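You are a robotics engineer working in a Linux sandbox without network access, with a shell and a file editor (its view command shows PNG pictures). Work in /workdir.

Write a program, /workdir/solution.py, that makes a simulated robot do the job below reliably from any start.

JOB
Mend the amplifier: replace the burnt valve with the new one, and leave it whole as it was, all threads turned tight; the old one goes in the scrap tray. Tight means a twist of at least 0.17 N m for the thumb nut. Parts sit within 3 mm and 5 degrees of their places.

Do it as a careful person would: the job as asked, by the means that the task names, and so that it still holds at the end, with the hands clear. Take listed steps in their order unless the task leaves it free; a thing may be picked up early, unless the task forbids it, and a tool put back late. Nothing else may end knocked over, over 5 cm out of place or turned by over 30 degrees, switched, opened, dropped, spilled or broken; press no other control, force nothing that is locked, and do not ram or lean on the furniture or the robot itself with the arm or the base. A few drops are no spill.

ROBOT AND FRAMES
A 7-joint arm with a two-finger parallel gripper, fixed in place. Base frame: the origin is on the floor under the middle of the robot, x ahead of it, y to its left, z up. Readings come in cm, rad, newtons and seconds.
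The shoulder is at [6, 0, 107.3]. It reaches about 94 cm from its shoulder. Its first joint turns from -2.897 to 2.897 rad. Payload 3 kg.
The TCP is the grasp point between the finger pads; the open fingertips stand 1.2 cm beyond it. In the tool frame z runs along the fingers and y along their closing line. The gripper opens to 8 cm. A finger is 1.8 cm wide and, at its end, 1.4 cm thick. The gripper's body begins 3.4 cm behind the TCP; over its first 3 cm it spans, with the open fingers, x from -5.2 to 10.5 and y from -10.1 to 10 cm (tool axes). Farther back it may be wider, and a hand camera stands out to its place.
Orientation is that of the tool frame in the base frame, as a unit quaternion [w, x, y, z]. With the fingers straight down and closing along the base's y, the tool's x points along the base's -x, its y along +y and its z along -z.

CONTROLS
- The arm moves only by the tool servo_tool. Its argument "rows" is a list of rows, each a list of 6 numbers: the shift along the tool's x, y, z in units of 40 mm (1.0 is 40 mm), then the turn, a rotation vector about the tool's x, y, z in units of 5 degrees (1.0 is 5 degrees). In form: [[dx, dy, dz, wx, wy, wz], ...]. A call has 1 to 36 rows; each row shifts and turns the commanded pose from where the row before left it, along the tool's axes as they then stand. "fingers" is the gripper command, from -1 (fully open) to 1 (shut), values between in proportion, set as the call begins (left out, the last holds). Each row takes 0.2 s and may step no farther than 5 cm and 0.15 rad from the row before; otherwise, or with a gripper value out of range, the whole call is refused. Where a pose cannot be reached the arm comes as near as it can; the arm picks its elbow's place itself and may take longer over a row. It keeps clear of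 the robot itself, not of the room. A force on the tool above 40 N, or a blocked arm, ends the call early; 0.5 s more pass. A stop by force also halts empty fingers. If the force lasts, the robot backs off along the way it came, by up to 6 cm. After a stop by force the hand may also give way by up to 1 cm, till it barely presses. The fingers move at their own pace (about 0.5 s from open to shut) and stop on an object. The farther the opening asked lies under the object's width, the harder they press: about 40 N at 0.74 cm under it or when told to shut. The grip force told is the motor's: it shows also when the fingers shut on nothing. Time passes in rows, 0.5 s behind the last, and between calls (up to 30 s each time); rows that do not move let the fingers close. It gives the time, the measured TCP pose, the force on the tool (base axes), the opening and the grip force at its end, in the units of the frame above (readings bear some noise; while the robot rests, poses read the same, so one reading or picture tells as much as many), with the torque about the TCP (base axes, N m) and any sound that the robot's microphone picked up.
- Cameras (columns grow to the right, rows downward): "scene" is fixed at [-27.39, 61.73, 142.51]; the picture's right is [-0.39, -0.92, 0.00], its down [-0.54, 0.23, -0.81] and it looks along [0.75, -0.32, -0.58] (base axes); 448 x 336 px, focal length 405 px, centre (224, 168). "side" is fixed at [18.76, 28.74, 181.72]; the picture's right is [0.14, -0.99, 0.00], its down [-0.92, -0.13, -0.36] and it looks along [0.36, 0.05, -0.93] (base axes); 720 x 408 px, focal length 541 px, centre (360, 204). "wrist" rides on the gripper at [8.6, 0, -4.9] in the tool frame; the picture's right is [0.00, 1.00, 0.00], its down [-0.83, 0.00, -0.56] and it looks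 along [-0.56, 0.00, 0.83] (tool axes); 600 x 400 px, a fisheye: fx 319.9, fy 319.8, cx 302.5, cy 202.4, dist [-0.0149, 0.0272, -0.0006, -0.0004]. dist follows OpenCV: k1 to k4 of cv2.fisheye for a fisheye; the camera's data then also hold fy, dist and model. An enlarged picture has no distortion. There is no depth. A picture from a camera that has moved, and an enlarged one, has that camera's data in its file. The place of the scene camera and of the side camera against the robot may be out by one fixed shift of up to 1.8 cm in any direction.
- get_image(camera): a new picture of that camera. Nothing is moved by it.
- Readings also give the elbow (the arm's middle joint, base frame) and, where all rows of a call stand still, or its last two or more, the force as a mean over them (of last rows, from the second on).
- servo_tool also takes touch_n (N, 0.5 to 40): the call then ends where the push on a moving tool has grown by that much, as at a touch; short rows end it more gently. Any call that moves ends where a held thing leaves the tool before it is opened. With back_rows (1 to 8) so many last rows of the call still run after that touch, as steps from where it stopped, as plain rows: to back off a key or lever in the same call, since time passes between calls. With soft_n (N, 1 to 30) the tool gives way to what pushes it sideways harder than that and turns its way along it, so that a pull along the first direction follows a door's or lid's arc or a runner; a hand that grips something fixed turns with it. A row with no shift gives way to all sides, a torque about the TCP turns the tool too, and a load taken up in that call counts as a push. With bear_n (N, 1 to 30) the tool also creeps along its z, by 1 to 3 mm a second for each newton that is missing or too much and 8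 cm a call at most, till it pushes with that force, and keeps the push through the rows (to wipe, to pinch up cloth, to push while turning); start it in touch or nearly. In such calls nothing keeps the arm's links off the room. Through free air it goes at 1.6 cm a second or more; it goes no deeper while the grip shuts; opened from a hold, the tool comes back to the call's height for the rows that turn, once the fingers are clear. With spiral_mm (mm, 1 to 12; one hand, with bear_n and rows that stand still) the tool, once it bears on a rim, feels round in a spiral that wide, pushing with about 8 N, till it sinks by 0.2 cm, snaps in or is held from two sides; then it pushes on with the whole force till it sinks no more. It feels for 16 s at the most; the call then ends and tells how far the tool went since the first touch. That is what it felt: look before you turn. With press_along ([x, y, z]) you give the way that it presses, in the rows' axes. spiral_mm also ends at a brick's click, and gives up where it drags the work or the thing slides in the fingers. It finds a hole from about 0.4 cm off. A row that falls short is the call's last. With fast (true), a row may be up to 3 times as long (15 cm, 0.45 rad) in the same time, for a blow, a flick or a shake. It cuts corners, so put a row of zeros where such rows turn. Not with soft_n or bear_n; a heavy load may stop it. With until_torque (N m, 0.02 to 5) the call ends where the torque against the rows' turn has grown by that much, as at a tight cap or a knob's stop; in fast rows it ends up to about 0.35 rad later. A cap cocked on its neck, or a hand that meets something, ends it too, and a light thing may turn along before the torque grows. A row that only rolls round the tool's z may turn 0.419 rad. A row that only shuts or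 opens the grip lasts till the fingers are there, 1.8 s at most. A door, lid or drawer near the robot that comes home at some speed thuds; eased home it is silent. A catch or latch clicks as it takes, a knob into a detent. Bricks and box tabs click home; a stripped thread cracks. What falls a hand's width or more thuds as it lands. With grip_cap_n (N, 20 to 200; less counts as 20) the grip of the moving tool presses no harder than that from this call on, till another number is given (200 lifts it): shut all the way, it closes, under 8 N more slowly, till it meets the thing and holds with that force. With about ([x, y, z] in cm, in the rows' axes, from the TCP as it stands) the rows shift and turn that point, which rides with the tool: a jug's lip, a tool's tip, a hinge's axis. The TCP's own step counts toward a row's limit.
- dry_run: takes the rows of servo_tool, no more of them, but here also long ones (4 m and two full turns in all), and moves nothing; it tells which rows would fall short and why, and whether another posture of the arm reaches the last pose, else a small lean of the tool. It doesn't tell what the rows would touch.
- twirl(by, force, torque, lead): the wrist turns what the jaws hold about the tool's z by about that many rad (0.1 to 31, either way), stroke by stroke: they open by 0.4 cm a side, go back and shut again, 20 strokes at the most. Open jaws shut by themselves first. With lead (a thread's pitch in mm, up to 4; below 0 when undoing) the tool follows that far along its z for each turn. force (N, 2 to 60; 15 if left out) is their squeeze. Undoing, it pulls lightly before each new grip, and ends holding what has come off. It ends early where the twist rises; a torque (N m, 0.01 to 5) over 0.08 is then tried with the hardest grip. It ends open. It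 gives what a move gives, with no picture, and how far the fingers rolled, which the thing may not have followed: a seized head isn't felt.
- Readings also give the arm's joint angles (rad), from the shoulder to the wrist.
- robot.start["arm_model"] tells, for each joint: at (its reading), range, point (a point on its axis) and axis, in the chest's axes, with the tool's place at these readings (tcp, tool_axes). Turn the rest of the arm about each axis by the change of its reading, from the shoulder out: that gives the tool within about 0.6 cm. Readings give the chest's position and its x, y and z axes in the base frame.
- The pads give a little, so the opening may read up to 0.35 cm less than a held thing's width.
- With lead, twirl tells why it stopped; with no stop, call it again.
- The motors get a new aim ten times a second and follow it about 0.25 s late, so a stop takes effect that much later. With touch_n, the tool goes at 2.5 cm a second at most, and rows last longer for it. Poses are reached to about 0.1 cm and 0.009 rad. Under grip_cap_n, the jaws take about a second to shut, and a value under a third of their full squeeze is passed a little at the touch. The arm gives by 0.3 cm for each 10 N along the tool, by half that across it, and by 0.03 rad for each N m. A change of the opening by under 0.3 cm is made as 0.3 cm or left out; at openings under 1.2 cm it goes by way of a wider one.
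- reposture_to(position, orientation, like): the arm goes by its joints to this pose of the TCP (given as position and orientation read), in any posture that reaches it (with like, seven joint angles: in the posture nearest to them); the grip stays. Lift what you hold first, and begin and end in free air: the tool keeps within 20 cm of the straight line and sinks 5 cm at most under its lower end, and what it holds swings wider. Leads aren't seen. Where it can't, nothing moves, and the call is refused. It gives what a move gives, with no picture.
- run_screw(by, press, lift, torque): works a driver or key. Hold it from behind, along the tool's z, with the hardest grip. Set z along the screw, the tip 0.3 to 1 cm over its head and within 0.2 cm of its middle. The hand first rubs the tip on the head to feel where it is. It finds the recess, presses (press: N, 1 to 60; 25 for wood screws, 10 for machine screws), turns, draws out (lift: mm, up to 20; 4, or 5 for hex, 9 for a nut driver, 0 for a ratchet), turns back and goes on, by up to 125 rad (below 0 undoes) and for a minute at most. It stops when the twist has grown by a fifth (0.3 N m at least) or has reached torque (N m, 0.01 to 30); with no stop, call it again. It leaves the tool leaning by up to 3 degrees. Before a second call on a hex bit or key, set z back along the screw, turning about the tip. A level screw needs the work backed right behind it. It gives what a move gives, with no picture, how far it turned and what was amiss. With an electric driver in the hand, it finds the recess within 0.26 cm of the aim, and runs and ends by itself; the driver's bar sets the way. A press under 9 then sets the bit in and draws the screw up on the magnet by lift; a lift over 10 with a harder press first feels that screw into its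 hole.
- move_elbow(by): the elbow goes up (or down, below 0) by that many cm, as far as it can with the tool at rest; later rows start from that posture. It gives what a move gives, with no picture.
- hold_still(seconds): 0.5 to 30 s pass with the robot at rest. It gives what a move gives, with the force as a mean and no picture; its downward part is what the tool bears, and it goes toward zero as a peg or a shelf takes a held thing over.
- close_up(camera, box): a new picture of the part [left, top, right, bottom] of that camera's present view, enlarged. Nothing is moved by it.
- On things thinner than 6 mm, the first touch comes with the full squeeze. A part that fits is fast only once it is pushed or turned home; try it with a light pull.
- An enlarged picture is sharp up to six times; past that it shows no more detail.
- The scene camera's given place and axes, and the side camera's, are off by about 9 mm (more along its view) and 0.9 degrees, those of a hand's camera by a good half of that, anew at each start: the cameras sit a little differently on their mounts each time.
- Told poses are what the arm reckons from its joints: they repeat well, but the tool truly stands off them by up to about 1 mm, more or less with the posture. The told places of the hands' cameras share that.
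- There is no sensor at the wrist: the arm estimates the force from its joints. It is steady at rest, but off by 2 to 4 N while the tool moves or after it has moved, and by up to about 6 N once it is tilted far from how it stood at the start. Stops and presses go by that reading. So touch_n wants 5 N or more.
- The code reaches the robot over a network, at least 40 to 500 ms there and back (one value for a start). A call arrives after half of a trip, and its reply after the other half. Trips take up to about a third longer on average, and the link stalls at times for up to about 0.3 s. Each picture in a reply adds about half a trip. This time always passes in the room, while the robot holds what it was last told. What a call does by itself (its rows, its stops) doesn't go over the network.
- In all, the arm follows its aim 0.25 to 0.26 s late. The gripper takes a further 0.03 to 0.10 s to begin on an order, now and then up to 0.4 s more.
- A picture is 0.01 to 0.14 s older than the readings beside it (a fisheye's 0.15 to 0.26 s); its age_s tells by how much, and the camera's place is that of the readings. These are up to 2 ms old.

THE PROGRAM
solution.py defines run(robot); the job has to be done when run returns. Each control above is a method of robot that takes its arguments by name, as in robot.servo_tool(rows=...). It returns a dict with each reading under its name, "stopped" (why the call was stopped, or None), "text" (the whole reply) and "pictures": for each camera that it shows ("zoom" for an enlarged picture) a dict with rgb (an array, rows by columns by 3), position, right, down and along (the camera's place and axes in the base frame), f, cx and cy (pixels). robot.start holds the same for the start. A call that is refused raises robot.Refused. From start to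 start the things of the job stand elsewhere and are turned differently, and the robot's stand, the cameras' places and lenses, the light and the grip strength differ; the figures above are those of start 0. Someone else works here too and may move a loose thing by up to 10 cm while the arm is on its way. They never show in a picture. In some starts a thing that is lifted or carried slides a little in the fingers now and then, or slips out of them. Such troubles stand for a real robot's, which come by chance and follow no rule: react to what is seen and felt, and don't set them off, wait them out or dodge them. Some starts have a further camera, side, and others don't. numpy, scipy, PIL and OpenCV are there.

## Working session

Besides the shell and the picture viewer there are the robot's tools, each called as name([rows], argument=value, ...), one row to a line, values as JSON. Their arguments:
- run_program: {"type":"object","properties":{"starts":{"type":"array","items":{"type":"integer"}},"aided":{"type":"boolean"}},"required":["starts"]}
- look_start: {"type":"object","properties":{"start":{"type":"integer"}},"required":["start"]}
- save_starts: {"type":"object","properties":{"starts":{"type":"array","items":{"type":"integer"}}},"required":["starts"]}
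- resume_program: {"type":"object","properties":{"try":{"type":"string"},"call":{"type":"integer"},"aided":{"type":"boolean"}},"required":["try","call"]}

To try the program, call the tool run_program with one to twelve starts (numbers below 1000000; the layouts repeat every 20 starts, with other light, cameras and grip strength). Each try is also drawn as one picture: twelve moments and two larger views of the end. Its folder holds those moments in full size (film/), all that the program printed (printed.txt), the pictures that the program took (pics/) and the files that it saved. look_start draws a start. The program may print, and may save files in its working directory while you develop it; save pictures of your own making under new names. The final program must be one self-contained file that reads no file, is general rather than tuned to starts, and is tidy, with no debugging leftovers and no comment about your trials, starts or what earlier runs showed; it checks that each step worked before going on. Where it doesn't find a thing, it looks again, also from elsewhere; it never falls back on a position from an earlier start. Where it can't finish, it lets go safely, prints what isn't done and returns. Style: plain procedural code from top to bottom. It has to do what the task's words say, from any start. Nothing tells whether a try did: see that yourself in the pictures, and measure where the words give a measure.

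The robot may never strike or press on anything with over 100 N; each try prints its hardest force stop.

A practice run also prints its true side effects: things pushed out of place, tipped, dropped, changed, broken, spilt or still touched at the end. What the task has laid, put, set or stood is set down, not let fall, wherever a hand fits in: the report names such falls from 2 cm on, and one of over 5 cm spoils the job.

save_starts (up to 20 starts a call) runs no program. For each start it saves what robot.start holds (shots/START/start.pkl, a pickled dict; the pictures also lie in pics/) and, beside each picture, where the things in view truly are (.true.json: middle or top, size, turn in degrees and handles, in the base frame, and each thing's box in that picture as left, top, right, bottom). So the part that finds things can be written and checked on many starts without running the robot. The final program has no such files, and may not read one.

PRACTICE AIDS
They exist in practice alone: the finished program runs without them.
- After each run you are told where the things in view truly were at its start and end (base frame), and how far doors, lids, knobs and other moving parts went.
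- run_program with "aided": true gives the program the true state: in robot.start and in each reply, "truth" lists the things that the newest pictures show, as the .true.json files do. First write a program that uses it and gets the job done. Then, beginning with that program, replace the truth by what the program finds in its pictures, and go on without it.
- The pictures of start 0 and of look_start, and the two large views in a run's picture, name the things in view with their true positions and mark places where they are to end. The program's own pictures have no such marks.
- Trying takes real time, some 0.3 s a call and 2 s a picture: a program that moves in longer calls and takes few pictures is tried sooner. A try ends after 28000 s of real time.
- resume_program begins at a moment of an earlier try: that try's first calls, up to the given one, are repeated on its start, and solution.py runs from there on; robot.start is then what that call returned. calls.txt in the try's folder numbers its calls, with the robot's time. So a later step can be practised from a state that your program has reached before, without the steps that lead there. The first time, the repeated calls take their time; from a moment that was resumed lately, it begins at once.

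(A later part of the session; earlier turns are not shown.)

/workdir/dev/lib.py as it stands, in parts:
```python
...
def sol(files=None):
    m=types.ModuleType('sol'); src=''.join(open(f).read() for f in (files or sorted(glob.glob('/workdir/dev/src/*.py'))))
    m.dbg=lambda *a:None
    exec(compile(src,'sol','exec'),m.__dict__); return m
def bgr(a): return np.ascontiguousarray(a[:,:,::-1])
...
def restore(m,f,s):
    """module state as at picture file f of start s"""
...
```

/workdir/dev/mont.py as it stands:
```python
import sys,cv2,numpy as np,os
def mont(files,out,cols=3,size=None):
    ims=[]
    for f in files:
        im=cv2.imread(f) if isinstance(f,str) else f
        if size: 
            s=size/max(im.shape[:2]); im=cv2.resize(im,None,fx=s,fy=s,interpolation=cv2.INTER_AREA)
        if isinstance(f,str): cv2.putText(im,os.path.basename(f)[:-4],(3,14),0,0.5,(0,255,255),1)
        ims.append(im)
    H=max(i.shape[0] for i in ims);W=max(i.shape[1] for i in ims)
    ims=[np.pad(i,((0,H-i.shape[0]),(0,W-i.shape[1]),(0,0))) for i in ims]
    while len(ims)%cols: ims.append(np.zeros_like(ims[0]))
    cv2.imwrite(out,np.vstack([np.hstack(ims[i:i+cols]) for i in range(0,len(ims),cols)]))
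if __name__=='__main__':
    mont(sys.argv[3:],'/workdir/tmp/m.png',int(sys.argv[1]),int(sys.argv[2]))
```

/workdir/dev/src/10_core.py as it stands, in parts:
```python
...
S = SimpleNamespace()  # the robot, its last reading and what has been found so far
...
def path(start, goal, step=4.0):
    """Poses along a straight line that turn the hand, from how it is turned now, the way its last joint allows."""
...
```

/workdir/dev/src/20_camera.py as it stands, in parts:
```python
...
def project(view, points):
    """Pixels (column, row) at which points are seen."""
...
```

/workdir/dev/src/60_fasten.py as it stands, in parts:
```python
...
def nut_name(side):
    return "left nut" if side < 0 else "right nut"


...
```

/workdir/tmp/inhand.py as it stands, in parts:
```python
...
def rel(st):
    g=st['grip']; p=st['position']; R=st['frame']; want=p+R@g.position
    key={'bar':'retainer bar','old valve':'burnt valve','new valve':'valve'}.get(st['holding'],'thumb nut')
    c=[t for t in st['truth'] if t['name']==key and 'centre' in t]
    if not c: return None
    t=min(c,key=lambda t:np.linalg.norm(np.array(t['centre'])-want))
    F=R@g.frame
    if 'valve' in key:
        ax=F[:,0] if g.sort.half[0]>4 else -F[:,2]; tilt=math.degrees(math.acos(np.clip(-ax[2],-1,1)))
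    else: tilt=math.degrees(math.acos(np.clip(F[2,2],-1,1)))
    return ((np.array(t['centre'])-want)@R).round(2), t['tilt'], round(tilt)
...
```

View /workdir/tmp/m.png

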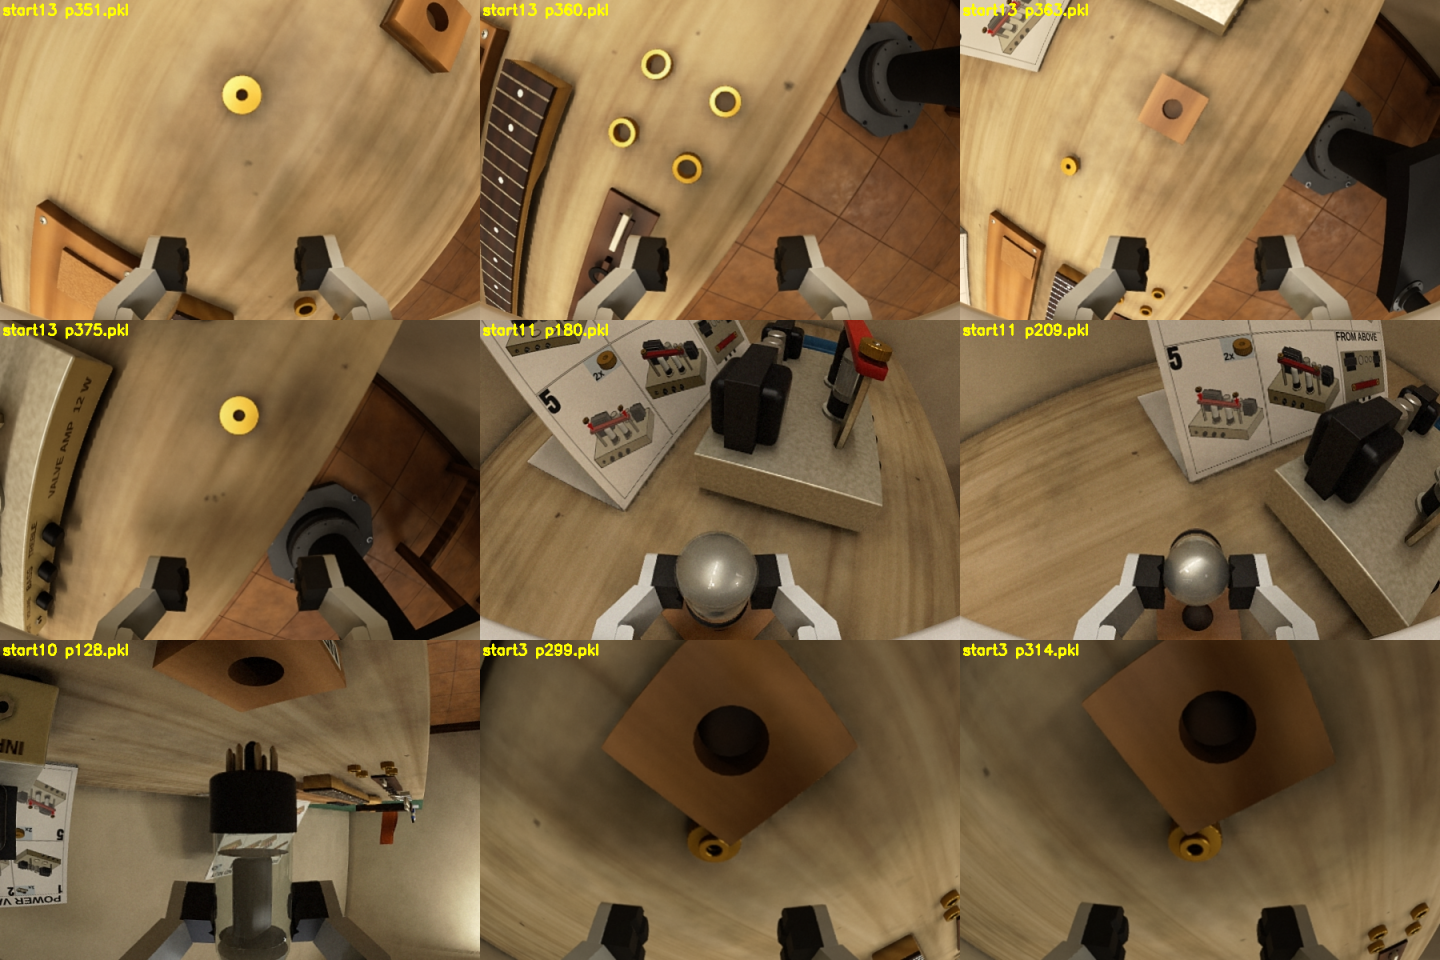

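```bash
cd /workdir && python3 - <<'P'
import sys; sys.path.insert(0,'dev')
from lib import *
m=sol(); S=m.S
ims=[]
for run,n,name in (('runs/031_start3',273,'left nut'),('runs/031_start3',277,'left nut'),('runs/031_start3',295,'left nut'),('runs/031_start3',310,'left nut'),('runs/031_start3',314,'left nut'),('runs/031_start3',318,'left nut'),('runs/031_start3',323,'left nut'),('runs/031_start3',351,'right nut')):
    p,view=restore(m,'%s/p%03d.pkl'%(run,n),3)
    nuts=[t for t in S.truth if t['name']=='thumb nut']
    ref=S.position if S.holding else view.position
    t=min(nuts,key=lambda t:np.linalg.norm(np.array(t['centre'])[:2]-ref[:2])); print(n,t)
    c=m.project(view,np.array(t['centre'])); r=int(320*2.4/np.linalg.norm(view.position-t['centre']))
    im=cv2.getRectSubPix(bgr(p['rgb']),(2*r,2*r),tuple(map(float,c))); im=cv2.resize(im,(360,360),interpolation=cv2.INTER_CUBIC); im=np.clip(im*(130/np.median(im)),0,255).astype(np.uint8)
    cv2.putText(im,'%d tilt %d'%(n,t['tilt']),(3,18),0,0.6,(0,255,255),2); ims.append(im)
mont(ims,'tmp/m.png',4,360)
P
tail -3 runs/031_start3/calls.txt; ls runs/031_start3/film | head -20
```

```text
273 {'name': 'thumb nut', 'centre': [33.4, 59.5, 74.6], 'size': [2.5, 2.5, 1.3], 'yaw': 90.0, 'tilt': 0, 'foot_top_z': [74.0, 75.3]}
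277 {'name': 'thumb nut', 'centre': [33.4, 59.5, 74.6], 'size': [2.5, 2.5, 1.3], 'yaw': 90.0, 'tilt': 0, 'foot_top_z': [74.0, 75.3]}
295 {'name': 'thumb nut', 'centre': [36.8, 49.3, 74.6], 'size': [2.5, 2.5, 1.3], 'yaw': 76.0, 'tilt': 180, 'foot_top_z': [74.0, 75.3]}
310 {'name': 'thumb nut', 'centre': [35.4, 49.7, 74.6], 'size': [2.5, 2.5, 1.3], 'yaw': 92.0, 'tilt': 180, 'foot_top_z': [74.0, 75.3]}
314 {'name': 'thumb nut', 'centre': [35.4, 49.7, 74.6], 'size': [2.5, 2.5, 1.3], 'yaw': 92.0, 'tilt': 180, 'foot_top_z': [74.0, 75.3]}
318 {'name': 'thumb nut', 'centre': [35.5, 49.7, 74.7], 'size': [2.5, 2.5, 1.3], 'yaw': 92.0, 'tilt': 180, 'foot_top_z': [74.0, 75.3]}
323 {'name': 'thumb nut', 'centre': [50.3, 35.8, 93.2], 'size': [2.5, 2.5, 1.3], 'yaw': 71.0, 'tilt': 180, 'foot_top_z': [92.5, 93.8]}
351 {'name': 'thumb nut', 'centre': [63.3, 22.7, 93.1], 'size': [2.5, 2.5, 1.3], 'yaw': 21.0, 'tilt': 0, 'foot_top_z': [92.5, 93.8]}
2121 2980.7 s servo_tool
2122 2981.5 s servo_tool
2123 2982.8 s servo_tool
00_0s.png
01_50s.png
02_91s.png
03_151s.png
04_328s.png
05_679s.png
06_972s.png
07_1472s.png
08_1718s.png
09_2112s.png
10_2468s.png
11_2983s.png
```

View /workdir/tmp/m.png

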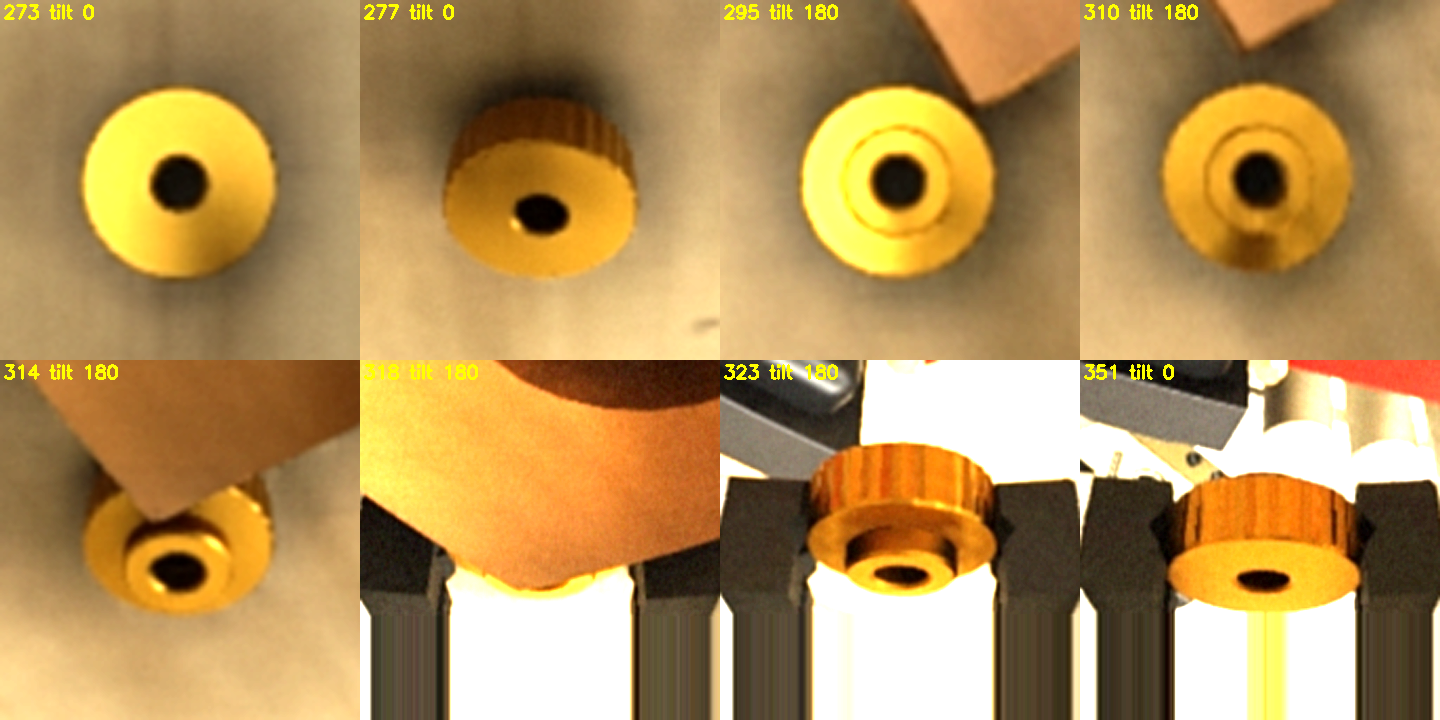

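```bash
cd /workdir && wc -l dev/src/*
```

```text
  269 dev/src/10_core.py
  218 dev/src/20_camera.py
  126 dev/src/30_plan.py
  233 dev/src/40_look.py
  145 dev/src/50_handle.py
  151 dev/src/60_fasten.py
  259 dev/src/70_valves.py
   36 dev/src/80_job.py
 1437 total
```

```bash
cd /workdir && cat dev/src/10_core.py dev/src/20_camera.py
```

```text
"""Replace the burnt valve of the amplifier and put the amplifier together again.

Lengths are in cm and angles in rad. "Bench" coordinates (u, v, z) have their origin on the table
under the middle of the retainer bar, with u along the bar and v toward the amplifier's back.
"""
import itertools
import math
from types import SimpleNamespace

import cv2
import numpy as np
from scipy import ndimage
from scipy.optimize import least_squares, minimize
from scipy.spatial import cKDTree
from scipy.spatial.transform import Rotation

UP = np.array([0.0, 0.0, 1.0])
DEG = math.pi / 180
STILL = [0.0] * 6

# The amplifier, with heights over the table. A box is (low corner, high corner).
STUD_U, SOCKET_U = 9.2, 3.6
CHASSIS_TOP, VALVE_TOP, BAR_TOP, NUT_TOP = 5.5, 13.7, 14.9, 16.2
AMPLIFIER = [((-15, -4.2, 0), (15, 12.5, CHASSIS_TOP)),
             ((-8.2, -5.9, 1.6), (3.6, -4.2, 3.8)),  # knobs
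             ((-13.6, 5.7, 5.5), (-5.4, 12.2, 12.4)), ((7.2, 6, 5.5), (13.4, 12, 11)),  # transformers
             ((-5, 7.2, 5.5), (6.6, 11, 12.5)),  # capacitors
             ((-9.6, -0.4, 5.5), (-8.8, 0.4, 16.3)), ((8.8, -0.4, 5.5), (9.6, 0.4, 16.3))]  # studs
BEHIND = np.array([(u, 14 + 0.36 * z, z) for u in range(-32, 33) for z in range(0, 28)])  # the leaflet's room

# The loose things. Places on a valve are counted from its middle toward its pins.
VALVE_END, VALVE_NECK, VALVE_FOOT, GLASS_RADIUS, BASE_RADIUS = 4.55, 0.95, 3.15, 1.45, 1.6
VALVE_SLOPE = 2.3 * DEG  # it lies on its fatter base
VALVE_SIZE, NUT_SIZE, BAR_SIZE = (9.1, 3.1, 3.1), (2.5, 2.5, 1.3), (21.2, 2.4, 1.0)
HOLDER_SIZE, TRAY_SIZE, TRAY_FLOOR = (6.0, 6.0, 2.2), (16.0, 11.0, 3.0), 0.4

S = SimpleNamespace()  # the robot, its last reading and what has been found so far


class Mishap(Exception):
    """Something went otherwise than planned; the step looks again and has another go."""


class Trouble(Exception):
    """A step cannot be finished."""


# ---------------------------------------------------------------- geometry

def unit(v):
    v = np.asarray(v, float)
    return v / np.linalg.norm(v)


def wrap(angle):
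    return (angle + math.pi) % (2 * math.pi) - math.pi


def level(heading):
    return np.array([math.cos(heading), math.sin(heading), 0.0])


def heading_of(v):
    return math.atan2(v[1], v[0])


def turn(vector):
    return Rotation.from_rotvec(vector).as_matrix()


def turn_between(a, b):
    """The rotation vector, in the axes of frame a, that takes it to frame b."""
    return Rotation.from_matrix(a.T @ b).as_rotvec()


def hand(heading, pitch=0.0, roll=0.0):
    """Fingers down with the camera looking toward heading; pitch leans the fingers that way."""
    ahead = level(heading)
    upright = np.column_stack([-ahead, np.cross(UP, ahead), -UP])
    return upright @ turn([0, -pitch, 0]) @ turn([roll, 0, 0])


def upright(heading):
    """The frame of a valve that stands on its pins, with what was its upper side toward heading."""
    return np.column_stack([-UP, np.cross(UP, level(heading)), level(heading)])


def bench(u, v, z):
    return S.origin + S.axes @ [u, v, z]


def on_bench(points):
    """Bench coordinates of base-frame points."""
    return (points - S.origin) @ S.axes


def apart(a, b):
    """The level distance between points."""
    return np.linalg.norm((a - b)[..., :2], axis=-1)


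# ---------------------------------------------------------------- the arm's kinematics

def read_arm_model(start):
    model = start["arm_model"]
    chest = np.array(start["chest position"], float)
    S.joint_zero = np.array(model["at"])
    S.joint_low, S.joint_high = np.array(model["range"]).T
    S.joint_points = np.array(model["point"]) + chest
    S.joint_axes = np.array([unit(a) for a in model["axis"]])
    S.tool_zero = (np.array(model["tcp"]) + chest, np.array(model["tool_axes"]).T)
    S.shoulder = S.joint_points[0]


def forward(q):
    """Tool position and frame at joint angles q, with each joint's point and axis."""
    turns = turn(S.joint_axes * (q - S.joint_zero)[:, None])
    frame, shift = np.eye(3), np.zeros(3)
    points, axes = np.zeros((7, 3)), np.zeros((7, 3))
    for i in range(7):
        points[i] = frame @ S.joint_points[i] + shift
        axes[i] = frame @ S.joint_axes[i]
        frame = frame @ turns[i]
        shift = points[i] - frame @ S.joint_points[i]
    return frame @ S.tool_zero[0] + shift, frame @ S.tool_zero[1], points, axes


def inverse(position, frame, q, steps=25):
    """Joint angles near q that reach the pose, with the elbow kept high; None if there are none."""
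    q = np.array(q, float)
    for step in range(steps):
        p, R, points, axes = forward(q)
        error = np.concatenate([(position - p) / 30, R @ turn_between(R, frame)])
        if step > 1 and np.linalg.norm(error) < 0.004:
            return q
        jacobian = np.vstack([np.cross(axes, p - points).T / 30, axes.T])
        inverted = jacobian.T @ np.linalg.inv(jacobian @ jacobian.T + 1e-3 * np.eye(6))
        wish = np.zeros(7)
        wish[2] = -0.5 * q[2] if step < steps - 8 else 0.0
        change = inverted @ error + wish - inverted @ (jacobian @ wish)
        change *= min(1.0, 0.4 / max(np.abs(change).max(), 1e-9))
        q = np.clip(q + change, S.joint_low, S.joint_high)
    return None


def easy_heading(position):
    """The heading that puts the last joint in the middle of its range."""
    return heading_of(position - S.shoulder) - (S.joint_low[6] + S.joint_high[6]) / 2


def split(position, frame, near=None):
    """A frame as lean from upright and heading, the heading within half a turn of near or the easy one."""
    axis = np.cross(-UP, frame[:, 2])
    lean = axis / max(np.linalg.norm(axis), 1e-9) * math.acos(np.clip(-frame[2, 2], -1, 1))
    near = easy_heading(position) if near is None else near
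    return lean, near + wrap(heading_of(-(turn(-lean) @ frame)[:, 0]) - near)


def present_heading():
    return split(*S.aim, near=heading_of(S.position - S.shoulder) - S.joints[6])[1]


def path(start, goal, step=4.0):
    """Poses along a straight line that turn the hand, from how it is turned now, the way its last joint allows."""
    (p0, R0), (p1, R1) = start, goal
    (lean0, heading0), (lean1, heading1) = split(p0, R0, present_heading()), split(p1, R1)
    if abs(wrap(heading1 - heading0)) < 0.2 and apart(p0, p1) < 3:
        heading1 = heading0 + wrap(heading1 - heading0)
    angle = np.linalg.norm(lean1 - lean0) + abs(heading1 - heading0)
    count = max(1, math.ceil(np.linalg.norm(p1 - p0) / step), math.ceil(angle / 0.14))
    return [(p0 + (p1 - p0) * s,
             turn(lean0 + (lean1 - lean0) * s) @ hand(heading0 + (heading1 - heading0) * s))
            for s in np.arange(1, count + 1) / count]


def posture(position, frame):
    """Joint angles for a pose that is leaned into from an upright hand; None if out of reach."""
    lean, heading = split(position, frame)
    bearing = heading_of(position - S.shoulder)
    q = np.array([bearing, 0.5, 0.0, 1.9, 0.0, 0.8, np.clip(bearing - heading, S.joint_low[6], S.joint_high[6])])
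    count = 1 + int(np.linalg.norm(lean) / 0.3)
    for s in np.arange(1, count + 1) / count:
        reached = inverse(position, turn(lean * s) @ hand(heading), q)
        q = q if reached is None else reached
    return reached


# ---------------------------------------------------------------- moving

def take_reading(reply):
    w, x, y, z = reply["orientation"]
    S.reading = reply
    S.position = np.array(reply["position"], float)
    S.frame = Rotation.from_quat([x, y, z, w]).as_matrix()
    S.force = np.array(reply.get("mean force") or reply["ft_force"], float)
    S.joints, S.width = np.array(reply["joint angles"]), reply["gripper_width"]
    S.stopped = reply["stopped"] or ""
    S.heard += str(reply.get("heard") or "")
    return reply


def aim_at_reading():
    """Take the measured pose for the commanded one, after a call that moved that by itself."""
    S.aim = (S.position.copy(), S.frame.copy())


def servo(rows, **options):
    take_reading(S.robot.servo_tool(rows=[[float(x) for x in row] for row in rows], **options))
    if S.holding and S.width < 0.6:
        name, S.holding = S.holding, None
        S.things[name] = thing(S.grip.sort, np.array([*S.position[:2], S.origin[2]]))
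        aim_at_reading()
        raise Mishap(f"the {name} slipped out of the fingers")


def move(position, frame=None, step=4.0, loaded=False, **options):
    """Go straight to a pose; False if the move was stopped. loaded: the hand may end under load."""
    goal = (np.asarray(position, float), S.aim[1] if frame is None else frame)
    poses = [S.aim] + path(S.aim, goal, step)
    rows = [[*(R0.T @ (p1 - p0) / 4.0), *(turn_between(R0, R1) / (5 * DEG))]
            for (p0, R0), (p1, R1) in zip(poses, poses[1:])]
    for first in range(0, len(rows), 36):
        servo(rows[first:first + 36], **options)
        if S.stopped:
            aim_at_reading()
            return False
        p, R = poses[min(first + 36, len(rows))]
        if np.linalg.norm(S.position - p) > 1.2 or np.linalg.norm(turn_between(R, S.frame)) > 0.1:
            aim_at_reading()
            raise Mishap("the arm fell short of a pose")
    S.aim = goal
    if not loaded:
        shift, twist = S.position - goal[0], turn_between(goal[1], S.frame)
        share = 1.0 if np.linalg.norm(shift) > 0.2 or np.linalg.norm(twist) > 0.02 else 0.25
        S.aim = (goal[0] + share * shift, goal[1] @ turn(share * twist))
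    return True


def go(position, frame=None, step=4.0):
    """A move through free air, which has to arrive."""
    if not move(position, frame, step):
        raise Mishap(f"a move was stopped: {S.stopped}")


def rise(height):
    go(S.aim[0] + height * UP, step=1.5)


def feel(position, expected=None, step=0.15):
    """Creep to a position; True if a touch came first. One away from the expected height is tried twice."""
    heights = [] if expected is None else [expected]
    for _ in range(8):
        if move(position, step=step, touch_n=6):
            return False
        if any(abs(S.position[2] - z) < 0.12 for z in heights):
            break
        heights.append(S.position[2])
    return True


def fingers(width):
    """Open the fingers to a width, or shut them with 0."""
    if width:
        S.holding = None
    servo([STILL], fingers=float(np.clip(1 - width / 4.0, -1, 1)))


def rest():
    take_reading(S.robot.hold_still(seconds=0.5))


# ---------------------------------------------------------------- pictures

def view_of(picture):
    """A picture's camera, and measures of its colours that do not depend on the light's strength."""
    logs = np.log(cv2.GaussianBlur(picture["rgb"].astype(np.float32), (0, 0), 0.8) + 4)
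    warm, cool = logs[..., 0] - logs[..., 1], logs[..., 2] - logs[..., 1]
    warmer, cooler = warm - S.wood[0], cool - S.wood[1]
    return SimpleNamespace(
        position=np.array(picture["position"], float),
        axes=np.array([picture["right"], picture["down"], picture["along"]], float),
        focal=np.array([picture["f"], picture.get("fy", picture["f"])], float),
        centre=np.array([picture["cx"], picture["cy"]], float),
        dist=picture.get("dist"), hidden=np.zeros(warm.shape, np.uint8),
        colours={"warm": warm, "cool": cool, "dark": -2 * logs[..., 1],
                 "red": ramp(warm, 0.4, 1.2),
                 "brass": ramp(cool, -0.55, -1.1) * ramp(warm, 1.1, 0.6),
                 "orange": ramp(warmer, 0.0, 0.16),
                 "grey": ramp(cooler - warmer, 0.0, 0.45),
                 "blue": ramp(cool - warm, -0.3, 0.4),
                 "wood": ramp(np.hypot(warmer, cooler / 2), 0.15, 0.08)})


def ramp(values, none, full):
    return np.clip((values - none) / (full - none), 0, 1)


def corrected(view, frame, error):
    """The view from where the wrist camera truly sits; error is its shift and turn in the tool frame."""
    view = SimpleNamespace(**vars(view))
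    view.position = view.position + frame @ error[:3]
    view.axes = view.axes @ turn(frame @ error[3:]).T
    return view


def bent(view, angle):
    return angle * np.polyval([*view.dist[::-1], 1.0], angle ** 2)


def project(view, points):
    """Pixels (column, row) at which points are seen."""
    seen = (points - view.position) @ view.axes.T
    off = np.maximum(np.hypot(seen[..., 0], seen[..., 1]), 1e-9)
    if view.dist is None:
        scale = 1 / np.maximum(seen[..., 2], 1e-3)
    else:
        scale = bent(view, np.minimum(np.arctan2(off, seen[..., 2]), 1.7)) / off
    return view.centre + view.focal * seen[..., :2] * scale[..., None]


def ray(view, pixel):
    flat = (np.asarray(pixel, float) - view.centre) / view.focal
    off = max(np.linalg.norm(flat), 1e-9)
    angle = math.atan(off)
    if view.dist is not None:
        angles = np.linspace(0, 1.5, 600)
        angle = np.interp(off, bent(view, angles), angles)
    return np.array([*(flat / off * math.sin(angle)), math.cos(angle)]) @ view.axes


def at_height(view, pixel, z):
    way = ray(view, pixel)
    return view.position + way * (z - view.position[2]) / way[2]


def sample(view, colour, points):
    """A colour measure where points are seen; NaN where they are hidden or out of the picture."""
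    where = np.moveaxis(project(view, points), -1, 0)[::-1]
    values = ndimage.map_coordinates(view.colours[colour], where, order=1, cval=np.nan)
    return np.where(ndimage.map_coordinates(view.hidden, where, order=0), np.nan, values)


def hide(view, points):
    """Leave out the part of the picture that a convex body covers."""
    pixels = np.clip(project(view, points), -1e4, 1e4).astype(np.int32)
    cv2.fillConvexPoly(view.hidden, cv2.convexHull(pixels), 1)


def blobs(mask, least):
    """The connected parts of a mask, largest first, each as an array of (row, column)."""
    labels, _ = ndimage.label(mask)
    parts = [np.argwhere(labels[box] == i + 1) + [box[0].start, box[1].start]
             for i, box in enumerate(ndimage.find_objects(labels))]
    return sorted((part for part in parts if len(part) >= least), key=len, reverse=True)


def square(half, step):
    """A level grid of offsets."""
    ticks = step * np.arange(-round(half / step), round(half / step) + 1)
    return np.stack([*np.meshgrid(ticks, ticks, indexing="ij"), np.zeros((len(ticks),) * 2)], axis=-1)


def box_points(low, high, step=0.7):
    """Points all over the faces of a box."""
    ticks = [np.linspace(a, b, math.ceil((b - a) / step) + 1) for a, b in zip(low, high)]
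    points = np.stack(np.meshgrid(*ticks), axis=-1).reshape(-1, 3)
    return points[(np.isclose(points, low) | np.isclose(points, high)).any(axis=1)]


# ---------------------------------------------------------------- outlines
# An outline is a list of edges in a thing's own frame, whose origin is the thing's middle. An edge has
# points, normals that lead out of its colour, and the height of a wall of that colour below it.

def arc(colour, centre, radius, count, span=(0, 2 * math.pi), wall=0.0, outward=1):
    angles = span[0] + (np.arange(count) + 0.5) * (span[1] - span[0]) / count
    normals = np.column_stack([np.cos(angles), np.sin(angles), 0 * angles])
    return SimpleNamespace(colour=colour, points=centre + radius * normals, normals=outward * normals, wall=wall)


def line(colour, start, end, count, z=0.0, wall=0.0):
    """A straight edge with the colour on its left."""
    start, end = np.array([*start, z]), np.array([*end, z])
    points = start + (np.arange(count)[:, None] + 0.5) / count * (end - start)
    normals = np.tile(np.cross(unit(end - start), UP), (count, 1))
    return SimpleNamespace(colour=colour, points=points, normals=normals, wall=wall)


def band(x, radius, count, outward):
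    """The edge of a valve's dark base where it crosses the valve's upper side."""
    angles = np.linspace(-1.0, 1.0, count)
    points = np.column_stack([x + 0 * angles, radius * np.sin(angles), radius * np.cos(angles)])
    return SimpleNamespace(colour="dark", points=points, normals=np.tile([outward, 0, 0], (count, 1)), wall=0.0)


def block_outline(colour, size, counts):
    x, y, z = np.array(size) / 2
    sides = [((-0.9 * x, -y), (0.9 * x, -y)), ((x, -0.7 * y), (x, 0.7 * y)),
             ((0.9 * x, y), (-0.9 * x, y)), ((-x, 0.7 * y), (-x, -0.7 * y))]
    return [line(colour, *side, counts[i % 2], z, size[2]) for i, side in enumerate(sides)]


def valve_outline(glass):
    dome = GLASS_RADIUS - VALVE_END
    return [line(glass, (dome, -GLASS_RADIUS), (VALVE_NECK, -GLASS_RADIUS), 9),
            line(glass, (VALVE_NECK, GLASS_RADIUS), (dome, GLASS_RADIUS), 9),
            arc(glass, (dome, 0, 0), GLASS_RADIUS, 8, (math.pi / 2, 1.5 * math.pi)),
            line("dark", (VALVE_NECK, -BASE_RADIUS), (VALVE_FOOT, -BASE_RADIUS), 4),
            line("dark", (VALVE_FOOT, BASE_RADIUS), (VALVE_NECK, BASE_RADIUS), 4),
            band(VALVE_FOOT, BASE_RADIUS, 6, 1)]


def kind(size, outline, repeat):
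    """A sort of thing: its size as it lies, its outline from above, and the turn that repeats that."""
    half = np.array(size) / 2
    return SimpleNamespace(half=half, outline=outline, repeat=repeat, points=box_points(-half, half))


NEW_VALVE = kind(VALVE_SIZE, valve_outline("grey") + [band(VALVE_NECK, BASE_RADIUS, 6, -1)], 2 * math.pi)
OLD_VALVE = kind(VALVE_SIZE, valve_outline("dark"), 2 * math.pi)
HOLDER = kind(HOLDER_SIZE, block_outline("orange", HOLDER_SIZE, (8, 8)), math.pi / 2)
TRAY = kind(TRAY_SIZE, block_outline("blue", TRAY_SIZE, (12, 8)), math.pi)
BAR = kind(BAR_SIZE, block_outline("red", BAR_SIZE, (14, 5)), math.pi)
NUT = kind(NUT_SIZE, [arc("brass", NUT_SIZE[2] / 2 * UP, NUT_SIZE[0] / 2, 24, wall=NUT_SIZE[2]),
                      arc("brass", NUT_SIZE[2] / 2 * UP, 0.38, 12, outward=-1)], 0.0)
TRAY.points = TRAY.points[np.isclose(np.abs(TRAY.points), TRAY.half)[:, :2].any(axis=1)]  # its walls alone


def edge_pairs(view, edge, position, frame, gap):
    """Offsets from a thing's middle to points just inside and just outside one of its edges."""
    eye = (view.position - position) @ frame
    facing = ((eye - edge.points) * edge.normals).sum(axis=1) > 0
    points = edge.points - edge.wall * facing[:, None] * UP
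    return np.array([points - gap * edge.normals, points + gap * edge.normals]) @ frame.T


def contrast(view, outline, position, frame, gap=0.3):
    """How well an outline at a pose fits the picture: about 0.9 for a perfect fit."""
    rises = np.concatenate([np.subtract(*sample(view, edge.colour,
                                                position + edge_pairs(view, edge, position, frame, gap)))
                            for edge in outline])
    return np.nansum(np.tanh(1.5 * rises)) / (0.4 * len(rises) + 0.6 * np.isfinite(rises).sum())


def climb(score, start, steps):
    """The nearest peak of a score, sought with first steps of the given sizes."""
    simplex = np.vstack([start, start + np.diag(steps)])
    return minimize(lambda x: -score(x), start, method="Nelder-Mead",
                    options={"initial_simplex": simplex, "xatol": 0.003, "fatol": 1e-3}).x


def settle(view, outline, pose_at, start, steps):
    """The numbers near start at which pose_at puts an outline best on the picture, and that fit."""
    x, steps = np.array(start, float), np.array(steps)
    for share, gaps in ((1.0, (0.35, 0.18)), (0.3, (0.18, 0.07))):
        x = climb(lambda x: sum(contrast(view, outline, *pose_at(x), gap) for gap in gaps), x, share * steps)
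    return x, contrast(view, outline, *pose_at(x))


def match(view, sort, centre, reach, allowed=None):
    """The best place for a thing that lies level with its middle at the centre's height and within
    reach of that: position, frame and fit."""
    step = 0.25
    edge = math.ceil((np.linalg.norm(sort.half[:2]) + sort.half[2] + 0.5) / step)
    grid = centre + square(reach + edge * step, step)
    maps = {part.colour: sample(view, part.colour, grid).astype(np.float32) for part in sort.outline}
    places = grid[edge:-edge, edge:-edge]
    size, best = len(places), (-np.inf, centre, 0.0)
    barred = 0.0 if allowed is None else 2.0 * ~allowed(places)
    slant = (centre - view.position) / (centre - view.position)[2]
    for heading in np.arange(0, sort.repeat + 1e-6, min(0.2, 2.5 / edge)):
        total, seen, count = 0.0, 0.0, 0
        for part in sort.outline:
            pairs = edge_pairs(view, part, centre, turn(heading * UP), 0.35)
            cells = np.round((pairs - pairs[..., 2:] * slant) / step).astype(int).clip(-edge, edge) + edge
            for (i, j, _), (k, m, _) in zip(*cells):
                rise = maps[part.colour][i:i + size, j:j + size] - maps[part.colour][k:k + size, m:m + size]
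                valid = np.isfinite(rise)
                total, seen, count = total + np.where(valid, np.tanh(1.5 * rise), 0), seen + valid, count + 1
        fits = total / (0.4 * count + 0.6 * seen) - barred
        if fits.max() > best[0]:
            best = (fits.max(), places.reshape(-1, 3)[fits.argmax()], heading)

    def pose_at(x):
        return np.array([x[0], x[1], centre[2]]), turn(x[2] * UP)

    x, fit = settle(view, sort.outline, pose_at, [*best[1][:2], best[2]], [0.2, 0.2, 0.05])
    return *pose_at(x), fit if best[0] > 0 else 0.0
```

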